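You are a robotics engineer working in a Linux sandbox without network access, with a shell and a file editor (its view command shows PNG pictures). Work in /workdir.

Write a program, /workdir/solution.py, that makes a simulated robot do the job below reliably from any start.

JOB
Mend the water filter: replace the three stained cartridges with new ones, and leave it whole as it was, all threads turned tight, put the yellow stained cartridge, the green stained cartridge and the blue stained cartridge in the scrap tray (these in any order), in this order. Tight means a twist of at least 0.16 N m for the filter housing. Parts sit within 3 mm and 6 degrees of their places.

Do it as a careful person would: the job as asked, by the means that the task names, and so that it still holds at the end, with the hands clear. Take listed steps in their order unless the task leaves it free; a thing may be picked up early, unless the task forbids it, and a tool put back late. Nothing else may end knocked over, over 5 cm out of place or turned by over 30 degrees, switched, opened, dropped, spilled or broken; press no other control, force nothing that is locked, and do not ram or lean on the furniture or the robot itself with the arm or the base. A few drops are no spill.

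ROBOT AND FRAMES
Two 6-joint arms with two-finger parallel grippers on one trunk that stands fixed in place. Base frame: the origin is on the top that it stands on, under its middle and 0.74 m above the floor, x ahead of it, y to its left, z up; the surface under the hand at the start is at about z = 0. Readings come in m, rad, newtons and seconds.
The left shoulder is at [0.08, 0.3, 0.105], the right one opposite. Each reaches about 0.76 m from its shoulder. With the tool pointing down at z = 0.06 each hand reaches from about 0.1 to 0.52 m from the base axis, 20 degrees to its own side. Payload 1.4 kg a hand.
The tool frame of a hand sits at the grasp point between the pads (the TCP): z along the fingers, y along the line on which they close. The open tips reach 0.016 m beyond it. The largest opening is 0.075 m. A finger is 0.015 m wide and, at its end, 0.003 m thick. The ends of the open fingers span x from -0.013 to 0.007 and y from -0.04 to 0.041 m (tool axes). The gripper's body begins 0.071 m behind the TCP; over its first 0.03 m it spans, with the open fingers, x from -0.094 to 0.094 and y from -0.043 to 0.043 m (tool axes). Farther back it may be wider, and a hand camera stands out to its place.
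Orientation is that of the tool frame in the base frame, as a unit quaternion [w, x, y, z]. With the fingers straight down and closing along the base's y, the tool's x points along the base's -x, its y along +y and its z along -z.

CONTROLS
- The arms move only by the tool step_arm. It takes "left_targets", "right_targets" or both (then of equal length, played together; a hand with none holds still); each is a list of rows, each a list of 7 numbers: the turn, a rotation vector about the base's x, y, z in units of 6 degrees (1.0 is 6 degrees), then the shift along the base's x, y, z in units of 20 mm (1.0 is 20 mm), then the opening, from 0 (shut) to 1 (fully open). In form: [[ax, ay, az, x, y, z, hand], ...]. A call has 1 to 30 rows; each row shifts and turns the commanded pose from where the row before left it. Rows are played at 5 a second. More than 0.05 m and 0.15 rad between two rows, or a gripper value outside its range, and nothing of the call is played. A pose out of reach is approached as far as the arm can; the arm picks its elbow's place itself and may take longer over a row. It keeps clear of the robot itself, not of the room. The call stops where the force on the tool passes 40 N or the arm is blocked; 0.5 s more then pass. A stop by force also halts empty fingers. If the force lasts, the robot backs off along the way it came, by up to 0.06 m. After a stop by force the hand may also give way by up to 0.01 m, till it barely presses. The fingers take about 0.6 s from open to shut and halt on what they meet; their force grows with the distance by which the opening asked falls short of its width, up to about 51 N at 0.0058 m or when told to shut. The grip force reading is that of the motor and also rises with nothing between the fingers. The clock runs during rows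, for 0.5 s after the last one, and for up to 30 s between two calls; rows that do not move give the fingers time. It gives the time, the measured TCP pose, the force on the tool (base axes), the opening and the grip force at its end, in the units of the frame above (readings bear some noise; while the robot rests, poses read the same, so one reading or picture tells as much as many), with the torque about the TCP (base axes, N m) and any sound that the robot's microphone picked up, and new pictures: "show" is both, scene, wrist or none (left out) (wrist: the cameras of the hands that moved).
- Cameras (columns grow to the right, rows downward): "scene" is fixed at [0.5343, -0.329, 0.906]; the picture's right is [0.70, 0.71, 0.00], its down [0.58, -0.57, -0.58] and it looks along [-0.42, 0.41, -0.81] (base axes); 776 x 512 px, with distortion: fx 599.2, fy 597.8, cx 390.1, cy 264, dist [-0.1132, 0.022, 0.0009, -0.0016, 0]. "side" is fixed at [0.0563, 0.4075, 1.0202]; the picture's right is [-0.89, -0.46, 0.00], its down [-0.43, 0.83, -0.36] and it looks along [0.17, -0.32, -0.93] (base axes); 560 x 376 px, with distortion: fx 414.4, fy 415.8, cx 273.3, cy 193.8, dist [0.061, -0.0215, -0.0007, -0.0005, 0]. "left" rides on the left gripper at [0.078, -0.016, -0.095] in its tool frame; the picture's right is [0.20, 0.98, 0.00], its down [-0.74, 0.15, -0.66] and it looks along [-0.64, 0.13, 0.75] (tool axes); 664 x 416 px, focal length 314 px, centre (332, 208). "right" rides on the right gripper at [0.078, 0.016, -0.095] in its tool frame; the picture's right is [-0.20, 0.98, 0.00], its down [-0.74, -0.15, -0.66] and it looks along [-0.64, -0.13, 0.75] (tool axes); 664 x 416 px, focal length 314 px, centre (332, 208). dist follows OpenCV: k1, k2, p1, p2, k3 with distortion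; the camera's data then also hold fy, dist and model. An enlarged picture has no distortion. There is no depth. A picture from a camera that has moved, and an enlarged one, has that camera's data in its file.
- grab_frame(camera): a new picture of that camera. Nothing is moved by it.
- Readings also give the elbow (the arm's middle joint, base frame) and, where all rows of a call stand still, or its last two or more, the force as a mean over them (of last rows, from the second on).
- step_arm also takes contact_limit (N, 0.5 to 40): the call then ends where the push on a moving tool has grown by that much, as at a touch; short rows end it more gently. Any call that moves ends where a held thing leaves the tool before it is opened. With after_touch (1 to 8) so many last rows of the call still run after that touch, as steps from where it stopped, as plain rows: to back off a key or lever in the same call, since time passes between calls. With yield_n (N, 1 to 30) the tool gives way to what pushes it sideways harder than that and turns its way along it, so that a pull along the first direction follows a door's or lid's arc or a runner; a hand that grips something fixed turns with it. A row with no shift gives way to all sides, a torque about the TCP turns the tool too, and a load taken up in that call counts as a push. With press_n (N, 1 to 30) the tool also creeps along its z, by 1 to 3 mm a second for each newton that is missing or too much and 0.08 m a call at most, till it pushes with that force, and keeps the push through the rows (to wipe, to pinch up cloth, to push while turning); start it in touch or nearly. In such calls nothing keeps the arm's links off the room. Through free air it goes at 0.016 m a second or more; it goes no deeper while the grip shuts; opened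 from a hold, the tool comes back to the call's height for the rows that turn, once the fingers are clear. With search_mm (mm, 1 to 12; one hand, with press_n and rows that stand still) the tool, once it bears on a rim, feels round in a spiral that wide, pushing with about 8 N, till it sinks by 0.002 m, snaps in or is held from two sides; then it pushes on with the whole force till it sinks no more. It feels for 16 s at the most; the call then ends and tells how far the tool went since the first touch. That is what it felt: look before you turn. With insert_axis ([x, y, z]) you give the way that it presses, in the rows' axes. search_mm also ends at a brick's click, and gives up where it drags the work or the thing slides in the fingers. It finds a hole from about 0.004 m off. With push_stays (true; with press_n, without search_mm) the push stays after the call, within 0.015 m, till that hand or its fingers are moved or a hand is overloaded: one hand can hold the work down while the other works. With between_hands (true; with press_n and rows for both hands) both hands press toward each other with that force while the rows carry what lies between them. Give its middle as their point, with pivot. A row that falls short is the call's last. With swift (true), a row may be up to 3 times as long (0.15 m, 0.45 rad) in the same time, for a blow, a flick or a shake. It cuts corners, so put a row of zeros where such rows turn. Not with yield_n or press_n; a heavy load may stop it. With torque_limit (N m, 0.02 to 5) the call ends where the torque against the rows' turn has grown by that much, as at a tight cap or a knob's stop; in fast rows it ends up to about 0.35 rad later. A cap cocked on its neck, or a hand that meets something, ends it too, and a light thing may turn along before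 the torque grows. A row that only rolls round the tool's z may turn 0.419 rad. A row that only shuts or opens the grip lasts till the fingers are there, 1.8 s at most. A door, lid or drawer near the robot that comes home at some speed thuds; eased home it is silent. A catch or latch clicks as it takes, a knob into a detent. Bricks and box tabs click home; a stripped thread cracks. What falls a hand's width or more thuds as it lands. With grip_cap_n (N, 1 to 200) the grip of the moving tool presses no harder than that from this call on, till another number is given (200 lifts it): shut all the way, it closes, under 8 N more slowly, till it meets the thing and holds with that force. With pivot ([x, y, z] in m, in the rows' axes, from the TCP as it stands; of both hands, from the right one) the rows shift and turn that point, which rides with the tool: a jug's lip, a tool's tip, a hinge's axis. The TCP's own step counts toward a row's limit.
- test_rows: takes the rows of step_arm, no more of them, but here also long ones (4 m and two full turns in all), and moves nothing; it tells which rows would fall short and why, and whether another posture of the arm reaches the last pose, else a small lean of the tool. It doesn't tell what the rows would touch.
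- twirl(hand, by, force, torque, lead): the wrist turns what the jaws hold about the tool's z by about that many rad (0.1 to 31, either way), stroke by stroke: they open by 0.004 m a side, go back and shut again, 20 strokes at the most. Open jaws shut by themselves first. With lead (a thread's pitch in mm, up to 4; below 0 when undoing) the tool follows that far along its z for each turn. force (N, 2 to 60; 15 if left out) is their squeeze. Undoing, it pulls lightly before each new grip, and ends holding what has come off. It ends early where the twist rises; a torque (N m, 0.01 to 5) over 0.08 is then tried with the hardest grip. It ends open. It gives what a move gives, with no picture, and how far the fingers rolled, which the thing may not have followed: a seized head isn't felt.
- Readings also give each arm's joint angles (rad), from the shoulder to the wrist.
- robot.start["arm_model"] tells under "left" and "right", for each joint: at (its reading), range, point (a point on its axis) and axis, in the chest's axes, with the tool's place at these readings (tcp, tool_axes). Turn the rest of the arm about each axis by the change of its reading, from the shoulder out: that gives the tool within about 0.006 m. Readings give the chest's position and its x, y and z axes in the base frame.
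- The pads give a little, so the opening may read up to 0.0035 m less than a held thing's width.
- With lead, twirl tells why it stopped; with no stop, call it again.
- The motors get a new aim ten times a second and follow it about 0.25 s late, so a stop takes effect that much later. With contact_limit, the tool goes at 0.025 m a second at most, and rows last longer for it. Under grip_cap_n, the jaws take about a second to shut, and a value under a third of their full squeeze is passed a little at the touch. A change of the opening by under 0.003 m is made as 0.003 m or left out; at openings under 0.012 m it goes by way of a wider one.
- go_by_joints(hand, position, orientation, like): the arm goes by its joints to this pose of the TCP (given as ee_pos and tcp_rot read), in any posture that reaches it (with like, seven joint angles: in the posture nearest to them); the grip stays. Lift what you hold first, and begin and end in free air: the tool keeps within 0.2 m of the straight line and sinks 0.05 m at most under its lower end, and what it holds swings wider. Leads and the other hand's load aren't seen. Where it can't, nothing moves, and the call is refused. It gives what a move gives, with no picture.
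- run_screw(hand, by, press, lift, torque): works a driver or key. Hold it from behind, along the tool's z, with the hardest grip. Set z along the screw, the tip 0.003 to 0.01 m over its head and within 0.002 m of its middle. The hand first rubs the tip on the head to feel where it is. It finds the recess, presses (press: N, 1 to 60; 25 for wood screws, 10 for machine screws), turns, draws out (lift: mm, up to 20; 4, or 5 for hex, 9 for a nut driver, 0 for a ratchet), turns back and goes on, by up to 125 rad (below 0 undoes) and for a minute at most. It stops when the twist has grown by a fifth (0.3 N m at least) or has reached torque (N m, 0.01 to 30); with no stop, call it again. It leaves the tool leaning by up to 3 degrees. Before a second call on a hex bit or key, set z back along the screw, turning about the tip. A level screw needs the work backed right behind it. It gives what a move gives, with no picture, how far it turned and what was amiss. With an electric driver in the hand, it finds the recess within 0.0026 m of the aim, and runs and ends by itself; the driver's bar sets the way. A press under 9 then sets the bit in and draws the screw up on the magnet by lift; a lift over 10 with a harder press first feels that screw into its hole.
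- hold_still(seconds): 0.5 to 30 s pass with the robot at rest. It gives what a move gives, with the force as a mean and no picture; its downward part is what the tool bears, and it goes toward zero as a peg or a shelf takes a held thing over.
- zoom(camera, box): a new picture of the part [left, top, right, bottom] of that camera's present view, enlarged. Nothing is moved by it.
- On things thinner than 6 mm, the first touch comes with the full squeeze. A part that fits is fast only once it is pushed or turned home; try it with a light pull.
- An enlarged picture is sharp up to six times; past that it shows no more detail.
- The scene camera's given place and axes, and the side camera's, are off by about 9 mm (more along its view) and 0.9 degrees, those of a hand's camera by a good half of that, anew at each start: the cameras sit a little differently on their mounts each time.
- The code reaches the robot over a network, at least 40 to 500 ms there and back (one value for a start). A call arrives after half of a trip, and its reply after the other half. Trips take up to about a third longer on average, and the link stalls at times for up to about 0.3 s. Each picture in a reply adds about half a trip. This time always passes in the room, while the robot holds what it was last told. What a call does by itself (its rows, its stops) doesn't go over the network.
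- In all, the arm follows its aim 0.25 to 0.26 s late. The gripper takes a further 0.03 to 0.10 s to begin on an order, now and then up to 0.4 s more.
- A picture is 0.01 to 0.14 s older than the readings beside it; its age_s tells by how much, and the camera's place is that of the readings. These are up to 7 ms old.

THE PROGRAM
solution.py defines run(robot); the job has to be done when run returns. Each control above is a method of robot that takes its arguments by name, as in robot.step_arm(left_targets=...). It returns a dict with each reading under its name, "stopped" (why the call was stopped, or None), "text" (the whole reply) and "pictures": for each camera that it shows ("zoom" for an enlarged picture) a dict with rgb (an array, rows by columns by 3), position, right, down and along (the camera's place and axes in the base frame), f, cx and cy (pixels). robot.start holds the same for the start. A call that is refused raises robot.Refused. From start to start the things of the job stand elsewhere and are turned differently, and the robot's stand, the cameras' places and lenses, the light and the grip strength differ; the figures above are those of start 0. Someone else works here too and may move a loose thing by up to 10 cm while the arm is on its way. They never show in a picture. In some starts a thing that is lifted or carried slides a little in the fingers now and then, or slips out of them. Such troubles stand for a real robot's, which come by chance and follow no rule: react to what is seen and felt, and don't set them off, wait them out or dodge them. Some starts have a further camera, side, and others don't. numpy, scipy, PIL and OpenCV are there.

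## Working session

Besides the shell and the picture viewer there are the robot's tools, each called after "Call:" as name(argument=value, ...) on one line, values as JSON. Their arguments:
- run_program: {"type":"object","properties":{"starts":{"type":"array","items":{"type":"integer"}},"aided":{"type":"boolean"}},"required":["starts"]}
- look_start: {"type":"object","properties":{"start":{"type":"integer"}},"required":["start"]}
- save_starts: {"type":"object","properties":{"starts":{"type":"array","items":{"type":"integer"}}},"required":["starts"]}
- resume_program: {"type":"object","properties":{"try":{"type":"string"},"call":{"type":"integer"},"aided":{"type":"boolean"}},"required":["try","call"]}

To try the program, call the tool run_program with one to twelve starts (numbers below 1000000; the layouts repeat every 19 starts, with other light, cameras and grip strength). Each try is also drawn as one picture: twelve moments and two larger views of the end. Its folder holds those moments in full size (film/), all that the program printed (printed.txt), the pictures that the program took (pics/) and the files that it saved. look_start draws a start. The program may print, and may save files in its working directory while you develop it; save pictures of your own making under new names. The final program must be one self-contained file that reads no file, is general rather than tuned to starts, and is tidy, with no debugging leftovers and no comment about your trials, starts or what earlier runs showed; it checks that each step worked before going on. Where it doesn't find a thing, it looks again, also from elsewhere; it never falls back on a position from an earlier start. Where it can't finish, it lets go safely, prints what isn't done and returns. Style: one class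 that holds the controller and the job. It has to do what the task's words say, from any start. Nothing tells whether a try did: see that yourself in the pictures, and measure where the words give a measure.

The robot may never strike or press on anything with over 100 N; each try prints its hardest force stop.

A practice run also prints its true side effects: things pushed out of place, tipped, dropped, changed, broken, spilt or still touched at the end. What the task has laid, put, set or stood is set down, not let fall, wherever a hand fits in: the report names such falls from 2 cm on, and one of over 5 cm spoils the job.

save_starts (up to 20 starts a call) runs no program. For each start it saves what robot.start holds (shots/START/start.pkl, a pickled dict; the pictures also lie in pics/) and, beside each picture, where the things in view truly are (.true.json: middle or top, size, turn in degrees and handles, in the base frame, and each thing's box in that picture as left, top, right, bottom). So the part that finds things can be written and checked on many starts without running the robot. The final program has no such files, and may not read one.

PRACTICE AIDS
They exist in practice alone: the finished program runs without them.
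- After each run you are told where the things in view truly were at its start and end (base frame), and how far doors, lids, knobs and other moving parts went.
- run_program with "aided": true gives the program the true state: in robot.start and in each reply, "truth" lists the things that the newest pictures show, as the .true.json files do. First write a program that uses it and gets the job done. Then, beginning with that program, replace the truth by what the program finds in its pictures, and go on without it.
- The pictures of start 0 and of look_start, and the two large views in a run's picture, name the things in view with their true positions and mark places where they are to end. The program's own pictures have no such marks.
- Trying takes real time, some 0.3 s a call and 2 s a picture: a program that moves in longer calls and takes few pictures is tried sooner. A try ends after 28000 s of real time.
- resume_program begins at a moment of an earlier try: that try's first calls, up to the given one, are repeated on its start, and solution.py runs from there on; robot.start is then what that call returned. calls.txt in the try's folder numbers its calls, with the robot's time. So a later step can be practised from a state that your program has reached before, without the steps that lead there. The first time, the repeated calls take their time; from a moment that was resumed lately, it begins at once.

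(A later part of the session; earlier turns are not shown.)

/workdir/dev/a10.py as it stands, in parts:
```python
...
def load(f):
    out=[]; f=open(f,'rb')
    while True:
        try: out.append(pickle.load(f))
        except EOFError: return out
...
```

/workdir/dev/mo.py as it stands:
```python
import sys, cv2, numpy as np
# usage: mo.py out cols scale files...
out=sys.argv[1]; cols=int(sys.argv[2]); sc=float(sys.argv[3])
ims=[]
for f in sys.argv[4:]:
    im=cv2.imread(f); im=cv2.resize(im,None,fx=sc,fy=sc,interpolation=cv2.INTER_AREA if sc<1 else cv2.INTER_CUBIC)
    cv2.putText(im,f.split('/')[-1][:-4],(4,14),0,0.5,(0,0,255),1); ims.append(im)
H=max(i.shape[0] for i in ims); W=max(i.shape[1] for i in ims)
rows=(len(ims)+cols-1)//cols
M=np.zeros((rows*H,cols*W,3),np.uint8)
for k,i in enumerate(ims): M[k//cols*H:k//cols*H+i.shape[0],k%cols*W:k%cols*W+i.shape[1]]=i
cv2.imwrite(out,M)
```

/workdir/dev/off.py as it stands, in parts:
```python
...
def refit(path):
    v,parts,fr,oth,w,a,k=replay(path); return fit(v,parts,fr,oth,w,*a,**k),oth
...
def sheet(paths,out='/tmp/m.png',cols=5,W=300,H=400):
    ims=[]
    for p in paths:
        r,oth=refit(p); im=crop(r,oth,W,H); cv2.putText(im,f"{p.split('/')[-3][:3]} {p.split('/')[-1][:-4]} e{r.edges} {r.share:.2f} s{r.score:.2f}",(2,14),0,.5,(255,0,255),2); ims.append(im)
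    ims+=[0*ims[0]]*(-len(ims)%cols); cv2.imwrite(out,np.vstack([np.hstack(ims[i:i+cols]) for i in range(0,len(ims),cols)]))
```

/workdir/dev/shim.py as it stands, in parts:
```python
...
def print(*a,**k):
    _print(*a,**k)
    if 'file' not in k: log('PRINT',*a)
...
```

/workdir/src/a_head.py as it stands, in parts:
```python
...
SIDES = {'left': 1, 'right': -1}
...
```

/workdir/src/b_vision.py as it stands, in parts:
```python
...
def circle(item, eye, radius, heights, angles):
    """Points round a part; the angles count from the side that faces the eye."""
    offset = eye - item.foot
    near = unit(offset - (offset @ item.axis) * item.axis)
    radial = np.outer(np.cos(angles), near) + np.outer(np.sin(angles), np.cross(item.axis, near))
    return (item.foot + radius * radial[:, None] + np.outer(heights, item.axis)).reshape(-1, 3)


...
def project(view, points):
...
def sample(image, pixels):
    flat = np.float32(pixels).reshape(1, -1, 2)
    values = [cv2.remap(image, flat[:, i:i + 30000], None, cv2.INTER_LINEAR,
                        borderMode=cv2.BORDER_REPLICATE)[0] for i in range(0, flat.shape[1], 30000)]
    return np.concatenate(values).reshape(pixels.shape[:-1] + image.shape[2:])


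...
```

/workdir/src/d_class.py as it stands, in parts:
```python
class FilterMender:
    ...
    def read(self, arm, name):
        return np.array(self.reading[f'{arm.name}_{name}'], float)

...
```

```bash
cd /workdir; cat dev/shim.py dev/off.py dev/build.py dev/ed.py dev/t_pix.py; cat /tmp/t2.py
```

```text
# ======== dev shim
import pickle as _pk, time as _tm, os as _os, json as _js, traceback as _tb
np.set_printoptions(precision=1,suppress=True,linewidth=220)
_L=open('log.txt','w'); _S=Record(n=0,depth=0,truth={},m=None,t0=_tm.time(),pic='')
def log(*a): print(f'{_S.n:4d}'+' '*_S.depth,*a,file=_L,flush=True)
def _short(x):
    if isinstance(x,Record):
        return getattr(x,'name',None) or (f'part{x.foot*1e3}' if hasattr(x,'foot') else 'rec')
    if isinstance(x,(float,np.floating)): return f'{x:.2f}'
    if isinstance(x,(np.ndarray,list,dict)): return '.'
    if isinstance(x,tuple): return '('+','.join(map(_short,x))+')'
    return str(x)
def _tr(thing):
    nm='filter housing' if thing.bands is HOUSING_BANDS else 'stained cartridge' if 'stained' in thing.name else 'filter cartridge'
    T=_S.truth.get(nm)
    if not T or thing.foot is None: return ''
    c=middle(thing); t=min(T,key=lambda t:np.linalg.norm(np.array(t['centre'])-c))
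    return f" TRUE {np.array(t['centre'])*1e3} tilt {t['tilt']} yaw {t['yaw']} d={(c-t['centre'])*1e3}"
def _wrap(name,post=None,pre=True):
    f=getattr(FilterMender,name)
    def g(s,*a,**k):
        if pre: log('>',name,*map(_short,a))
        _S.depth+=1
        try: r=f(s,*a,**k)
        finally: _S.depth-=1
        if post: post(s,r,*a,**k)
        return r
    setattr(FilterMender,name,g)
def _call(s,control,**k):
    _S.n+=1; r=_call0(s,control,**k)
    if r.get('truth'):
        new={}
        for t in r['truth']: new.setdefault(t['name'],[]).append(t)
        _S.truth.update(new)
    extra=[l for l in r['text'].split('\n') if l and not l.startswith(('t:','left_','right_','chest','left joints allow','right joints allow','truth'))]
    if (extra and control not in('zoom','grab_frame')) or r['stopped']: log('!!',control,r['stopped'],str(extra)[:200])
    return r
_call0=FilterMender.call; FilterMender.call=_call
_fit0=fit
def fit(view,parts,freedom,others=(),wide=False,*a,**k):
    r=_fit0(view,parts,freedom,others,wide,*a,**k)
    log(f'fit n{len(parts)} w{int(wide)} edges {r.edges} share {r.share:.2f} score {r.score:.2f} d={(r.parts[0].foot-parts[0].foot)*1e3} cam {(r.view.eye-view.eye)*1e3} {turn_vector(r.view.axes@view.axes.T)/DEG}')
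    if _CFG.get('draw',1):
        im=cv2.cvtColor(np.uint8(view.rgb),cv2.COLOR_RGB2BGR); v=r.view
        for it in r.parts:
            for e in outlines(v.eye,it):
                hid=hidden(e[0],v.eye,[*r.parts,*others,*v.blinds])
                for p,h in zip(project(v,e[0]),hid):
                    if abs(p).max()<3000: cv2.circle(im,(int(p[0]*8),int(p[1]*8)),8,(90,90,90) if h else (255,0,255),-1,cv2.LINE_AA,3)
        _os.makedirs('fits',exist_ok=True); _S.k=getattr(_S,'k',0)+1 if getattr(_S,'kn',0)==_S.n else 0; _S.kn=_S.n
        cv2.imwrite(f'fits/{_S.n:04d}_{_S.k}.jpg',im)
        vv={kk:vv for kk,vv in vars(view).items() if kk not in('maps','rgb')}; vv['png']=cv2.imencode('.png',np.uint8(view.rgb))[1] if not _S.k else None
        _pk.dump((vv,parts,freedom,others,wide,a,k),open(f'fits/{_S.n:04d}_{_S.k}.pkl','wb'))
    return r
def _st(s,arm): return f"F={s.read(arm,'contact_force')} M={s.read(arm,'moment')*100} gap={s.read(arm,'finger_gap')*1e3:.1f} gf={s.read(arm,'finger_force'):.0f}"
def _p_line(s,r,arm,place,axes,*a,**k):
    p,R=s.pose(arm); pt=arm.grasp.foot if arm.load else np.zeros(3)
    log(f"line {arm.name[0]} {place*1e3} e={(p-place+(R-axes)@pt)*1e3} er={turn_vector(R@axes.T)/DEG} {_st(s,arm)}")
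def _p_travel(s,r,arm,goal):
    p,R=s.pose(arm); g,G,_=true_pose(arm.side,goal,arm.model)
    log(f"travel {arm.name[0]} {g*1e3} az {np.arctan2(G[1,2],G[0,2])/DEG:.0f} tilt {np.arccos(-G[2,2])/DEG:.0f} e={(p-g)*1e3} clr {s.clearance(arm,goal[None])[0]*1e3:.0f}")
def _p_thing(s,r,view,thing,*a):
    if r: log(f"= {thing.name} {thing.site} seated {thing.seated} foot {thing.foot*1e3} tilt {np.arccos(min(thing.axis[2],1))/DEG:.1f}"+(f" off {(thing.foot-s.station(thing.colour))*1e3}" if thing.site=='station' else '')+_tr(thing))
def _p_load(s,r,arm,view):
    g=arm.grasp; c=carried(g,*s.pose(arm)); t=Record(**{**vars(arm.load),'foot':c.foot,'axis':c.axis})
    log(f"= load {r} grip {(g.foot+g.axis*arm.load.grip_height)*1e3} tilt {np.arctan2(-g.axis[0],-g.axis[2])/DEG:.1f} {g.axis[1]/DEG:.1f}"+_tr(t))
def _p_model(s,r,arm):
    z=arm.model; log('model',z[:6]/DEG,z[6:12]*1e3,z[12:15]/DEG,z[15:]*1e3,None if arm.tips is None else arm.tips.ravel()*314)
for _n in 'find_filter calibrate find_tray find_things unscrew tighten park transfer pick insert set_down inspect free_hands wiggle release'.split(): _wrap(_n)
_wrap('line',_p_line,0); _wrap('approach',_p_line,0); _wrap('travel',_p_travel,0); _wrap('measure',_p_thing,0); _wrap('confirm',_p_thing,0)
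_wrap('measure_load',_p_load,0); _wrap('solve_model',_p_model,0)
_wrap('measure_filter',lambda s,r,v,**k:log('= filter',r is not None,s.centre*1e3,f'{s.row/DEG:.1f}'),0)
_wrap('check',lambda s,r,arm,t:log('= check',r*1e3,_tr(t)),0)
_wrap('measure_tray',lambda s,r,v:log('= tray',s.tray.centre*1e3,f'{s.tray.angle/DEG:.0f}',[t['centre'] for t in _S.truth.get('scrap tray',[])]),0)
_wrap('line_up',lambda s,r,arm,*a:log('= lined up',(carried(arm.grasp,*s.pose(arm)).foot-r.foot)*1e3),0)
_wrap('plan',lambda s,r,*a,**k:log('= plan',_short(r)),0)
_wrap('tightening_stroke',lambda s,r,arm,*a:log('= stroke',r,_st(s,arm)),0)
_wrap('grip',lambda s,r,arm,*a:log('= grip',_st(s,arm)),0)
def _next(s):
    step=_next0(s); _os.makedirs('cp',exist_ok=True)
    _pk.dump({k:v for k,v in vars(s).items() if k not in('robot','reading')},open(f'cp/{_S.n}.pkl','wb'))
    _S.steps=getattr(_S,'steps',0)+1
    log(f"---- t={s.reading['t']:.0f} real={_tm.time()-_S.t0:.0f} cpu={_tm.process_time():.0f}")
    return None if _S.steps>_CFG.get('steps',999) else step
_next0=FilterMender.next_step; FilterMender.next_step=_next
_print=print
def print(*a,**k):
    _print(*a,**k)
    if 'file' not in k: log('PRINT',*a)
_run0=run
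def run(robot):
    try:
        if not _CFG.get('resume'): return _run0(robot)
        m=FilterMender(robot); vars(m).update(_pk.load(open(_CFG['resume'],'rb'))); _S.n=int(_CFG['resume'].split('/')[-1][:-4])
        for t in m.housings.values(): t.bands=HOUSING_BANDS
        m.work()
    except Exception:
        log(_tb.format_exc()); raise
"""offline harness: exec(open('/workdir/dev/off.py').read())"""
import sys,pickle,json,glob,time
exec(''.join(open(f).read() for f in sorted(glob.glob('/workdir/src/*.py'))))
np.set_printoptions(precision=2,suppress=True,linewidth=220)
def truth(n):
    T={}
    for f in glob.glob(f'/workdir/shots/{n}/pics/*.true.json'):
        d=json.load(open(f)); d=d if isinstance(d,list) else d['things']
        for t in d:
            if 'centre' in t: T[(t['name'],tuple(t['centre']))]=t
    return list(T.values())
def start(n): return pickle.load(open(f'/workdir/shots/{n}/start.pkl','rb'))
def mender(n):
    m=FilterMender(Record(start=start(n))); T=truth(n)
    H=np.array(sorted([t['centre'] for t in T if t['name']=='filter housing'],key=lambda c:c[1]))
    m.set_filter(H[1],np.arctan2(*(H[2]-H[0])[1::-1]))
    for t in (*m.housings.values(),*m.stained.values()): t.foot,t.site,t.seated=m.station(t.colour),'station',True
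    for t,c in zip(m.new.values(),[t['centre'] for t in T if t['name']=='filter cartridge']): t.foot,t.site=np.array([c[0],c[1],0.]),'table'
    tr=[t for t in T if t['name']=='scrap tray'][0]
    m.tray=Record(centre=np.array([*tr['centre'][:2],0.]),angle=(tr['yaw']+90)*DEG)
    return m
def checkpoint(path,n=0):
    m=FilterMender(Record(start=start(n))); vars(m).update(pickle.load(open(path,'rb')))
    for t in m.housings.values(): t.bands=HOUSING_BANDS
    return m
def replay(path):
    vv,parts,freedom,others,wide,a,k=pickle.load(open(path,'rb'))
    png=vv.pop('png')
    if png is None: png=pickle.load(open(path[:-5]+'0.pkl','rb'))[0]['png']
    vv.setdefault('name','left'); return Record(**vv,maps={},rgb=np.float32(cv2.imdecode(png,1))),parts,freedom,others,wide,a,k
def overlay(view,parts,others=()):
    im=cv2.cvtColor(np.uint8(view.rgb),cv2.COLOR_RGB2BGR)
    for it in parts:
        for e in outlines(view.eye,it):
            hid=hidden(e[0],view.eye,[*parts,*others,*view.blinds])
            for p,h in zip(project(view,e[0]),hid):
                if abs(p).max()<3000: cv2.circle(im,(int(p[0]*8),int(p[1]*8)),8,(90,90,90) if h else (255,0,255),-1,cv2.LINE_AA,3)
    return im
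def edge_overlay(r,others=()):
    v=r.view; im=cv2.resize(cv2.cvtColor(np.uint8(v.rgb),cv2.COLOR_RGB2BGR),None,fx=2,fy=2,interpolation=cv2.INTER_CUBIC)
    pts,px,nm,s=find_edges(v,r.parts,others,2); good={tuple(p) for p,a,n in zip(pts,px,nm) if abs((project(v,p)-a)@n)<1}; weak={tuple(p) for p in pts}
    for it in r.parts:
        for e in outlines(v.eye,it):
            hid=hidden(e[0],v.eye,[*r.parts,*others,*v.blinds])
            for P,p,h in zip(e[0],project(v,e[0]),hid):
                if abs(p).max()<3000 and not h: cv2.circle(im,(int((p[0]*2+.5)*8),int((p[1]*2+.5)*8)),12,(0,255,0) if tuple(P) in good else (255,255,0) if tuple(P) in weak else (0,0,255),-1,cv2.LINE_AA,3)
    return im
def refit(path):
    v,parts,fr,oth,w,a,k=replay(path); return fit(v,parts,fr,oth,w,*a,**k),oth
def crop(r,oth,W=300,H=400):
    im=edge_overlay(r,oth); c=(2*project(r.view,np.mean([middle(p) for p in r.parts],0))).astype(int)
    x=int(np.clip(c[0]-W//2,0,im.shape[1]-W)); y=int(np.clip(c[1]-H//2,0,im.shape[0]-H)); return im[y:y+H,x:x+W].copy()
def sheet(paths,out='/tmp/m.png',cols=5,W=300,H=400):
    ims=[]
    for p in paths:
        r,oth=refit(p); im=crop(r,oth,W,H); cv2.putText(im,f"{p.split('/')[-3][:3]} {p.split('/')[-1][:-4]} e{r.edges} {r.share:.2f} s{r.score:.2f}",(2,14),0,.5,(255,0,255),2); ims.append(im)
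    ims+=[0*ims[0]]*(-len(ims)%cols); cv2.imwrite(out,np.vstack([np.hstack(ims[i:i+cols]) for i in range(0,len(ims),cols)]))
import sys,glob
src=''.join(open(f).read() for f in sorted(glob.glob('/workdir/src/*.py')))
cfg=dict(a.split('=') for a in sys.argv[1:] if '=' in a)
for k in cfg:
    if cfg[k].isdigit(): cfg[k]=int(cfg[k])
if 'final' not in sys.argv: src+=f'\n_CFG={cfg!r}\n'+open('/workdir/dev/shim.py').read()
compile(src,'solution.py','exec'); open('/workdir/solution.py','w').write(src); print(len(src.split('\n')),'lines')
"""edit helper: from ed import *"""
class F:
    def __init__(s,p): s.p='/workdir/'+p; s.s=open(s.p).read()
    def rep(s,a,b):
        assert s.s.count(a)==1,(s.s.count(a),a); s.s=s.s.replace(a,b); return s
    def between(s,a,b,new):
        assert s.s.count(a)==1,(s.s.count(a),a); i=s.s.index(a); j=s.s.index(b,i); s.s=s.s[:i]+new+s.s[j:]; return s
    def save(s): open(s.p,'w').write(s.s)
exec(open('/workdir/dev/off.py').read())
D={}
tray=set(pickle.load(open('/tmp/L.pkl','rb')))
def add(k,v,pts,parts,oth):
    ok=inside(v,project(v,pts),3)&~hidden(pts,v.eye,[*parts,*oth,*v.blinds])
    if ok.any(): D.setdefault(k,[]).append(sample(v.rgb,project(v,pts[ok])))
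for f in sorted(glob.glob('/workdir/runs/02[01]_*/fits/*_[01].pkl')):
    v,parts,fr,oth,w,a,k=replay(f)
    if len(parts)>1 or w: continue
    r=fit(v,parts,fr,oth,w,*a,**k); v=r.view; it=r.parts[0]; t='T' if f in tray else ''
    if not(r.share>.5 and r.edges>40 or t): continue
    A=np.linspace(-1,1,9)
    for rad,lo,hi,c in it.bands:
        if hi-lo>.008: add(('pale' if c=='white' and len(it.bands)==5 else c)+t,v,circle(it,v.eye,rad,[(lo+hi)/2+(.014 if hi-lo>.03 else 0)],A),[it],oth)
    add(it.bands[0][3]+'top',v,circle(it,v.eye,.013,[it.bands[-1][2]],np.arange(9)*.7),[it],oth)
    if it.foot[2]<.008: add('red' if t else 'table',v,circle(it,v.eye,it.bands[0][0]+.009,[0],A*1.5),[it],oth)
D={k:np.vstack(x) for k,x in D.items()}; pickle.dump(D,open('/workdir/dev/pix.pkl','wb'))
exec(open('/workdir/dev/off.py').read())
D=pickle.load(open('/workdir/dev/pix.pkl','rb'))
C=['blue','green','yellow','brown','pale','white','table','red']
print(' '*16,C)
for k in sorted(D):
    x=D[k]; hsv=cv2.cvtColor(np.float32(x).reshape(-1,1,3)/255,cv2.COLOR_RGB2HSV)[:,0]; g=x@[-1.5,3,-1.5]/(x.sum(1)+1)
    if k=='red': hsv[:,0]=(hsv[:,0]+180)%360-180
    P=lambda a,f:'/'.join(format(z,f) for z in np.percentile(a,[5,25,50,75,95]))
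    print(f'{k:9s}{len(x):5d}',' '.join(f'{likeness(x,c).mean()*100:3.0f}' for c in C),'h',P(hsv[:,0],'.0f'),'s',P(hsv[:,1]*100,'.0f'),'v',P(hsv[:,2]*100,'.0f'),'g',P(g*100,'.0f'))
```

```bash
cd /workdir; python /tmp/t2.py; python - <<'E'
import pickle
L=pickle.load(open('/tmp/L.pkl','rb')); print(len(L)); print([p.split('runs/')[1] for p in L])
E
```

```text
                 ['blue', 'green', 'yellow', 'brown', 'pale', 'white', 'table', 'red']
blue      1581  97   0   0   0   1   0   9   0 h 205/208/209/211/216 s 53/76/83/88/93 v 28/37/42/47/59 g -10/-2/1/5/11
blueT      243  53   0   0   0   3   1   0   7 h 208/214/226/309/350 s 35/63/74/85/98 v 13/24/33/39/49 g -141/-85/-26/-11/3
bluetop    563  84   0   0   0  18  11   0   0 h 206/214/216/218/225 s 6/36/55/68/79 v 37/62/71/80/89 g -12/-9/-7/-5/0
brown     1656   0   1  13  97   0   0  78   0 h 33/37/40/42/45 s 49/58/65/71/80 v 26/31/35/41/51 g 4/10/15/19/26
brownT     378   1   0   2  54   0   0  15  13 h 15/21/27/32/42 s 60/70/81/93/98 v 21/29/34/39/51 g -52/-26/-8/3/18
green     1459   0  95   1   2   0   0   2   0 h 82/115/123/129/134 s 53/67/74/80/87 v 24/31/35/39/46 g 54/105/126/143/173
greenT     243   1  45  21   4   0   0  11   2 h 27/49/82/93/117 s 63/74/81/92/99 v 14/22/27/31/39 g -9/44/76/100/129
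greentop   536   0  63   0   0  44  10  42   0 h 87/110/119/123/126 s 10/25/32/45/61 v 33/54/66/72/80 g 7/28/37/61/94
pale      1521   0   0   0   0  99  93  24   0 h 38/52/67/80/94 s 7/11/13/16/19 v 48/57/64/71/83 g 2/5/7/9/12
red        176   2   0   0   0   0   0   0  97 h 2/3/6/8/11 s 55/69/77/86/94 v 35/49/59/67/81 g -81/-68/-61/-52/-38
table      697   0   0   0   0  95   7  95   4 h 87/98/112/125/134 s 14/17/19/21/26 v 41/48/53/59/67 g 12/17/19/21/24
white     2284   0   0   0   0  99  97  15   0 h 40/57/76/96/115 s 4/8/10/13/16 v 45/57/64/70/80 g 1/4/6/8/11
whitetop  1496   0   0   0   0 100 100   0   0 h 16/38/60/102/180 s 0/2/4/6/11 v 82/93/98/100/100 g -1/0/2/3/4
yellow    1347   0   0  99   6   0   0  11   0 h 45/48/50/51/52 s 84/92/95/97/99 v 42/55/62/68/79 g 37/44/48/52/56
yellowT     81   0   0  67   1   0   0  36   6 h 19/34/43/47/50 s 90/95/97/99/100 v 32/39/51/55/72 g -42/12/36/44/52
yellowtop  389   0   0  86   8  13   7  63   0 h 39/42/45/47/50 s 19/45/55/82/96 v 31/75/90/96/100 g 4/11/17/35/49
21
['021_start18/fits/0623_0.pkl', '021_start18/fits/0625_0.pkl', '021_start18/fits/0627_0.pkl', '021_start18/fits/0652_0.pkl', '021_start18/fits/0654_0.pkl', '021_start18/fits/0656_0.pkl', '021_start18/fits/0696_0.pkl', '021_start7/fits/0646_0.pkl', '021_start7/fits/0648_0.pkl', '021_start7/fits/0650_0.pkl', '021_start7/fits/0708_0.pkl', '021_start7/fits/0710_0.pkl', '021_start7/fits/0712_0.pkl', '021_start10/fits/1148_0.pkl', '021_start10/fits/1150_0.pkl', '021_start10/fits/1152_0.pkl', '021_start10/fits/1504_0.pkl', '021_start10/fits/1506_0.pkl', '021_start10/fits/1508_0.pkl', '021_start10/fits/1553_0.pkl', '021_start10/fits/1555_0.pkl']
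```

```bash
cd /workdir; cat > /tmp/a.py <<'E'
exec(open('/workdir/dev/off.py').read())
L=pickle.load(open('/tmp/L.pkl','rb'))
sheet(L[:21],cols=7,W=260,H=330)
E
python /tmp/a.py
```

```text
(no output)
```

View /tmp/m.png

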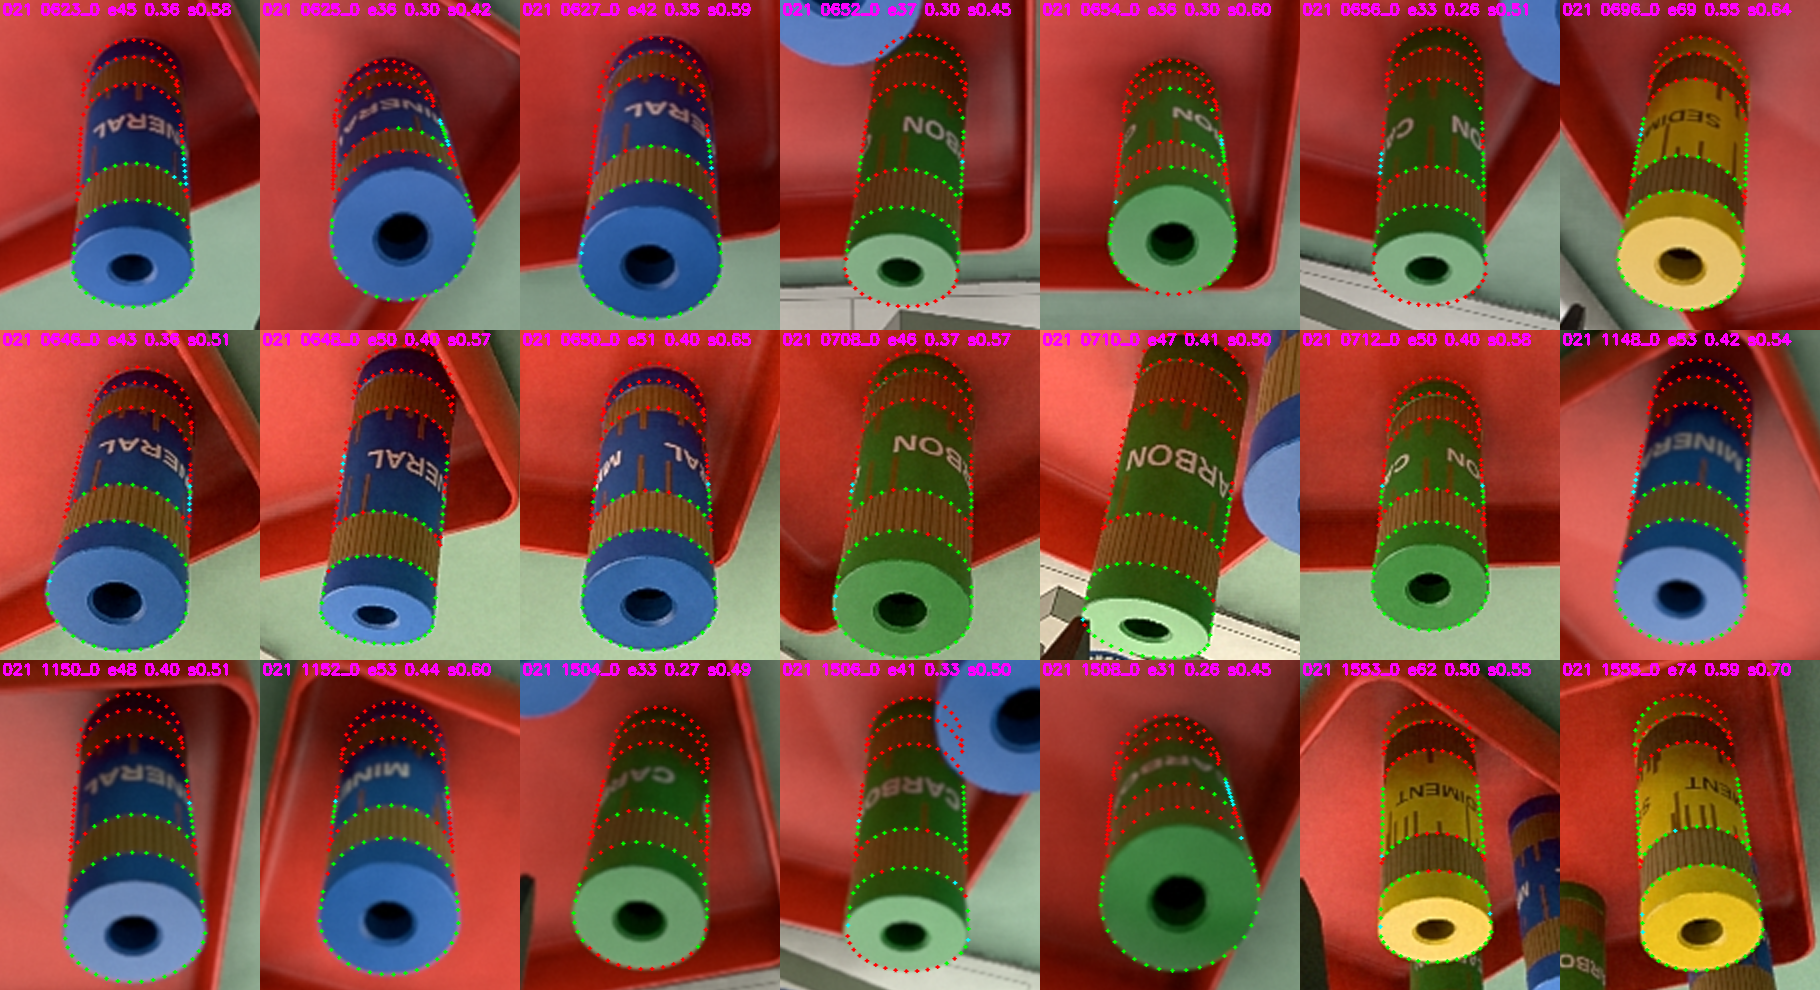

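```bash
cd /workdir; cat > /tmp/a.py <<'E'
exec(open('/workdir/dev/off.py').read())
ims=[]
for f in sorted(glob.glob('/workdir/runs/021_start18/fits/*_0.pkl'))+sorted(glob.glob('/workdir/runs/021_start7/fits/*_0.pkl')):
    vv,parts,fr,oth,w,a,k=pickle.load(open(f,'rb'))
    if len(parts)==1 and len(parts[0].bands)==5 and parts[0].bands[1][3]=='pale' and parts[0].foot[2]<.01 and vv['name'] in SIDES and fr[3]>.01:
        r,oth=refit(f); v=r.view; it=r.parts[0]
        pts=circle(it,v.eye,.018,np.linspace(.095,0,190),np.linspace(-1.4,1.4,100)).reshape(100,190,3).transpose(1,0,2)
        ims.append(cv2.resize(np.uint8(sample(v.rgb,project(v,pts)))[...,::-1],None,fx=1.6,fy=1.6))
print(len(ims)); cv2.imwrite('/tmp/m.png',np.hstack(ims[:12]))
E
python /tmp/a.py; ls runs/021_start14 runs/021_start14/pics | head -30; grep -n "PRINT\|!!" runs/021_start14/log.txt | head; sed -n '/^ 16[0-9]/,/^ 180/p' runs/021_start14/log.txt | cut -c1-200 | head -30
```

```text
10
runs/021_start14:
calls.txt
cp
film
film.png
fits
log.txt
pics
printed.txt
solution.py

runs/021_start14/pics:
000_left.json
000_left.png
000_right.json
000_right.png
000_scene.json
000_scene.png
000_side.json
000_side.png
009_scene.json
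009_scene.png
010_side.json
010_side.png
011_zoom.json
011_zoom.png
012_zoom.json
012_zoom.png
015_left.json
015_left.png
234: 175    !! step_arm stopped in row 7 (right hand): the held thing left the tool; the commanded pose is now the measured one ['stopped in row 7 (right hand): the held thing left the tool; the commanded pose is now the measured one']
235: 176 PRINT Setback: the right arm was stopped in row 7 (right hand): the held thing left the tool; the commanded pose is now the measured one.
304: 218 PRINT Setback: the housing of the blue station was not found.
373: 258 PRINT Setback: the housing of the blue station was not found.
442: 298 PRINT Setback: the housing of the blue station was not found.
511: 338 PRINT Setback: the housing of the blue station was not found.
580: 378 PRINT Setback: the housing of the blue station was not found.
649: 418 PRINT Setback: the housing of the blue station was not found.
718: 458 PRINT Setback: the housing of the blue station was not found.
787: 498 PRINT Setback: the housing of the blue station was not found.
 161    line l [210.9 -74.  166.9] e=[ 1.  -0.4  3.3] er=[-0.7 -0.2 -0. ] F=[-3.6  4.9 -4.5] M=[ -1. -13.   8.] gap=74.9 gf=0
 161    > inspect left the new blue cartridge .
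 162     travel l [235.1  36.5 194.6] az -59 tilt 21 e=[-1.2  0.5  3.6] clr 39
 163       fit n5 w0 edges 315 share 0.89 score 0.98 d=[0.6 2.5 0. ] cam [-0.  -0.1 -0.4] [-0.   0.1 -0. ]
 163      = filter True [277.2  -5.5  34. ] 44.8
 163      fit n1 w0 edges 70 share 0.81 score 0.99 d=[-0.1  0.3 -1.5] cam [ 0. -0.  0.] [-0. -0. -0.]
 163     = the new blue cartridge station seated True foot [209.5 -72.6  33.7] tilt 0.1 off [-0.3 -0.2 -0.3] TRUE [206. -69.  82.] tilt 0 yaw -96.0 d=[ 3.4 -3.5 -0.8]
 163 ---- t=366 real=619 cpu=24
 163 > transfer the housing of the blue station station
 163  = plan (0.74,right,0.52,part[209.7 -72.4  40.3])
 163  > pick right the housing of the blue station 0.52
 163   > inspect right the housing of the blue station .
 164    travel l [146.1 512.7 227.5] az 65 tilt 27 e=[-5.5 -1.6  2.8] clr 87
 166    travel r [193.4 143.4 169.2] az 59 tilt 23 e=[-0.6 -1.1  3.4] clr 38
 167      fit n1 w0 edges 106 share 0.92 score 0.97 d=[-0.3 -0.8 -0.4] cam [0.  0.  0.1] [-0.  0.  0.]
 167     = the housing of the blue station table seated False foot [249.5 175.2   3.2] tilt 0.2 TRUE [247. 175.  59.] tilt 0 yaw 65.0 d=[ 2.4 -0.   3.2]
 167    = the housing of the blue station table seated False foot [249.5 175.2   3.2] tilt 0.2 TRUE [247. 175.  59.] tilt 0 yaw 65.0 d=[ 2.4 -0.   3.2]
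 168   travel r [249.4 174.8 163.1] az 75 tilt 30 e=[-2.3  1.5  0.6] clr 30
 169    fit n1 w0 edges 60 share 0.97 score 1.00 d=[-0.4 -1.   0. ] cam [0.  0.1 0.7] [ 0.1 -0.   0. ]
 169   = check [-0.4 -1.   0. ]  TRUE [247. 175.  59.] tilt 0 yaw 65.0 d=[ 2.  -1.   3.2]
 172   line r [249.  173.8 108.2] e=[ 0.   0.1 -1. ] er=[-0.   0.2  0.1] F=[3.  7.9 2.1] M=[-12.  -3.  -6.] gap=74.9 gf=0
 173   = grip F=[ 2.   3.8 -0.1] M=[ 1. -3. -6.] gap=56.9 gf=29
 174   line r [249.4 174.8 168.2] e=[ 0.7 -3.5 -2.9] er=[-0.7  0.1 -0.1] F=[-3.5 -8.8 -6.3] M=[9. 6. 0.] gap=56.9 gf=29
 174  > insert right
 175    !! step_arm stopped in row 7 (right hand): the held thing left the tool; the commanded pose is now the measured one ['stopped in row 7 (right hand): the held thing left the tool; the commanded
 176 PRINT Setback: the right arm was stopped in row 7 (right hand): the held thing left the tool; the commanded pose is now the measured one.
 176 > free_hands
 178 ---- t=402 real=657 cpu=25
 178 > find_things
 180  travel r [ 150.2 -502.6  226.4] az -66 tilt 24 e=[-0.4  1.4  4.3] clr -15
```

View /tmp/m.png

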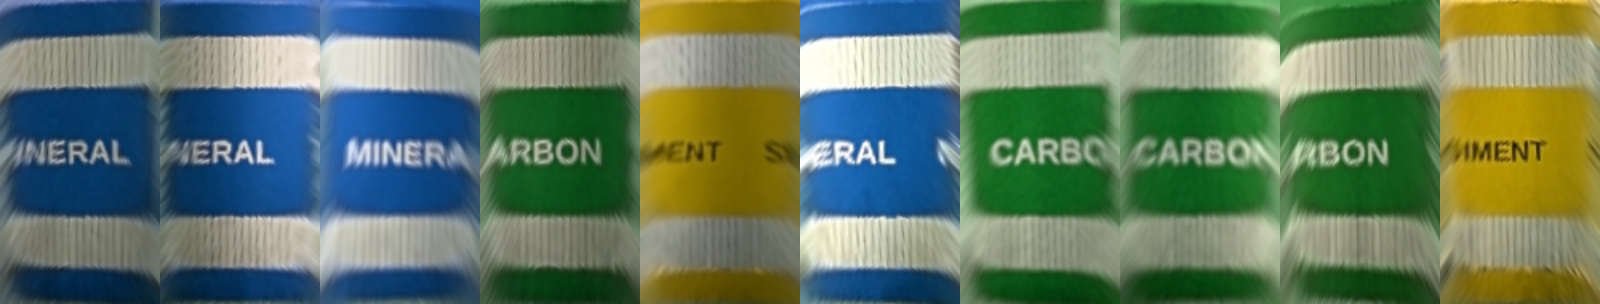

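```bash
cd /workdir; ls runs/021_start14/pics | awk -F_ '$1>=175 && $1<=220' | grep png | tr '\n' ' '; python dev/mo.py /tmp/m.png 3 0.8 $(ls runs/021_start14/pics/*.png | awk -F/ '{split($NF,a,"_"); if (a[1]>=176 && a[1]<=218) print}' | grep -v zoom | sed -n '1p;2p;5p;9p;10p;12p;13p;14p;6p')
```

```text
178_left.png 184_left.png 188_left.png 195_left.png 200_right.png 202_right.png 215_scene.png 216_side.png 217_zoom.png 218_zoom.png 219_zoom.png 
```

View /tmp/m.png

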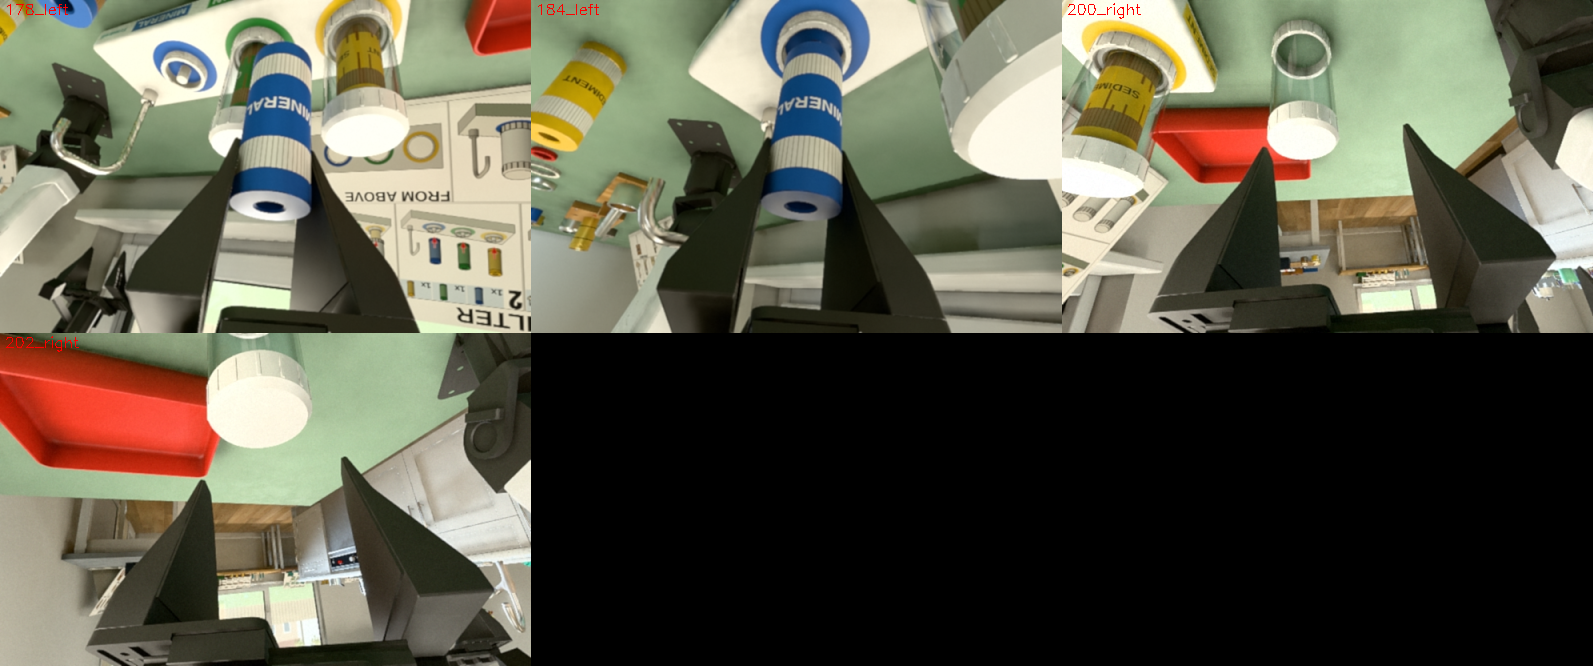

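```bash
cd /workdir; ls runs/021_start14/pics | awk -F_ '$1>=215 && $1<=270' | grep png | tr '\n' ' '; P=runs/021_start14/pics; python dev/mo.py /tmp/m.png 3 0.8 $P/215_scene.png $P/216_side.png $P/217_zoom.png $(ls $P/*.png | awk -F/ '{split($NF,a,"_"); if (a[1]>=225 && a[1]<=270) print}' | grep  'left\|right' | head -6)
```

```text
215_scene.png 216_side.png 217_zoom.png 218_zoom.png 219_zoom.png 222_scene.png 223_side.png 224_zoom.png 225_zoom.png 226_zoom.png 229_scene.png 230_side.png 231_zoom.png 232_zoom.png 233_zoom.png 236_left.png 238_left.png 240_left.png 243_left.png 247_right.png 249_right.png 251_right.png 254_right.png 257_scene.png 258_side.png 259_zoom.png 260_zoom.png 261_zoom.png 264_scene.png 265_side.png 266_zoom.png 267_zoom.png 268_zoom.png 
```

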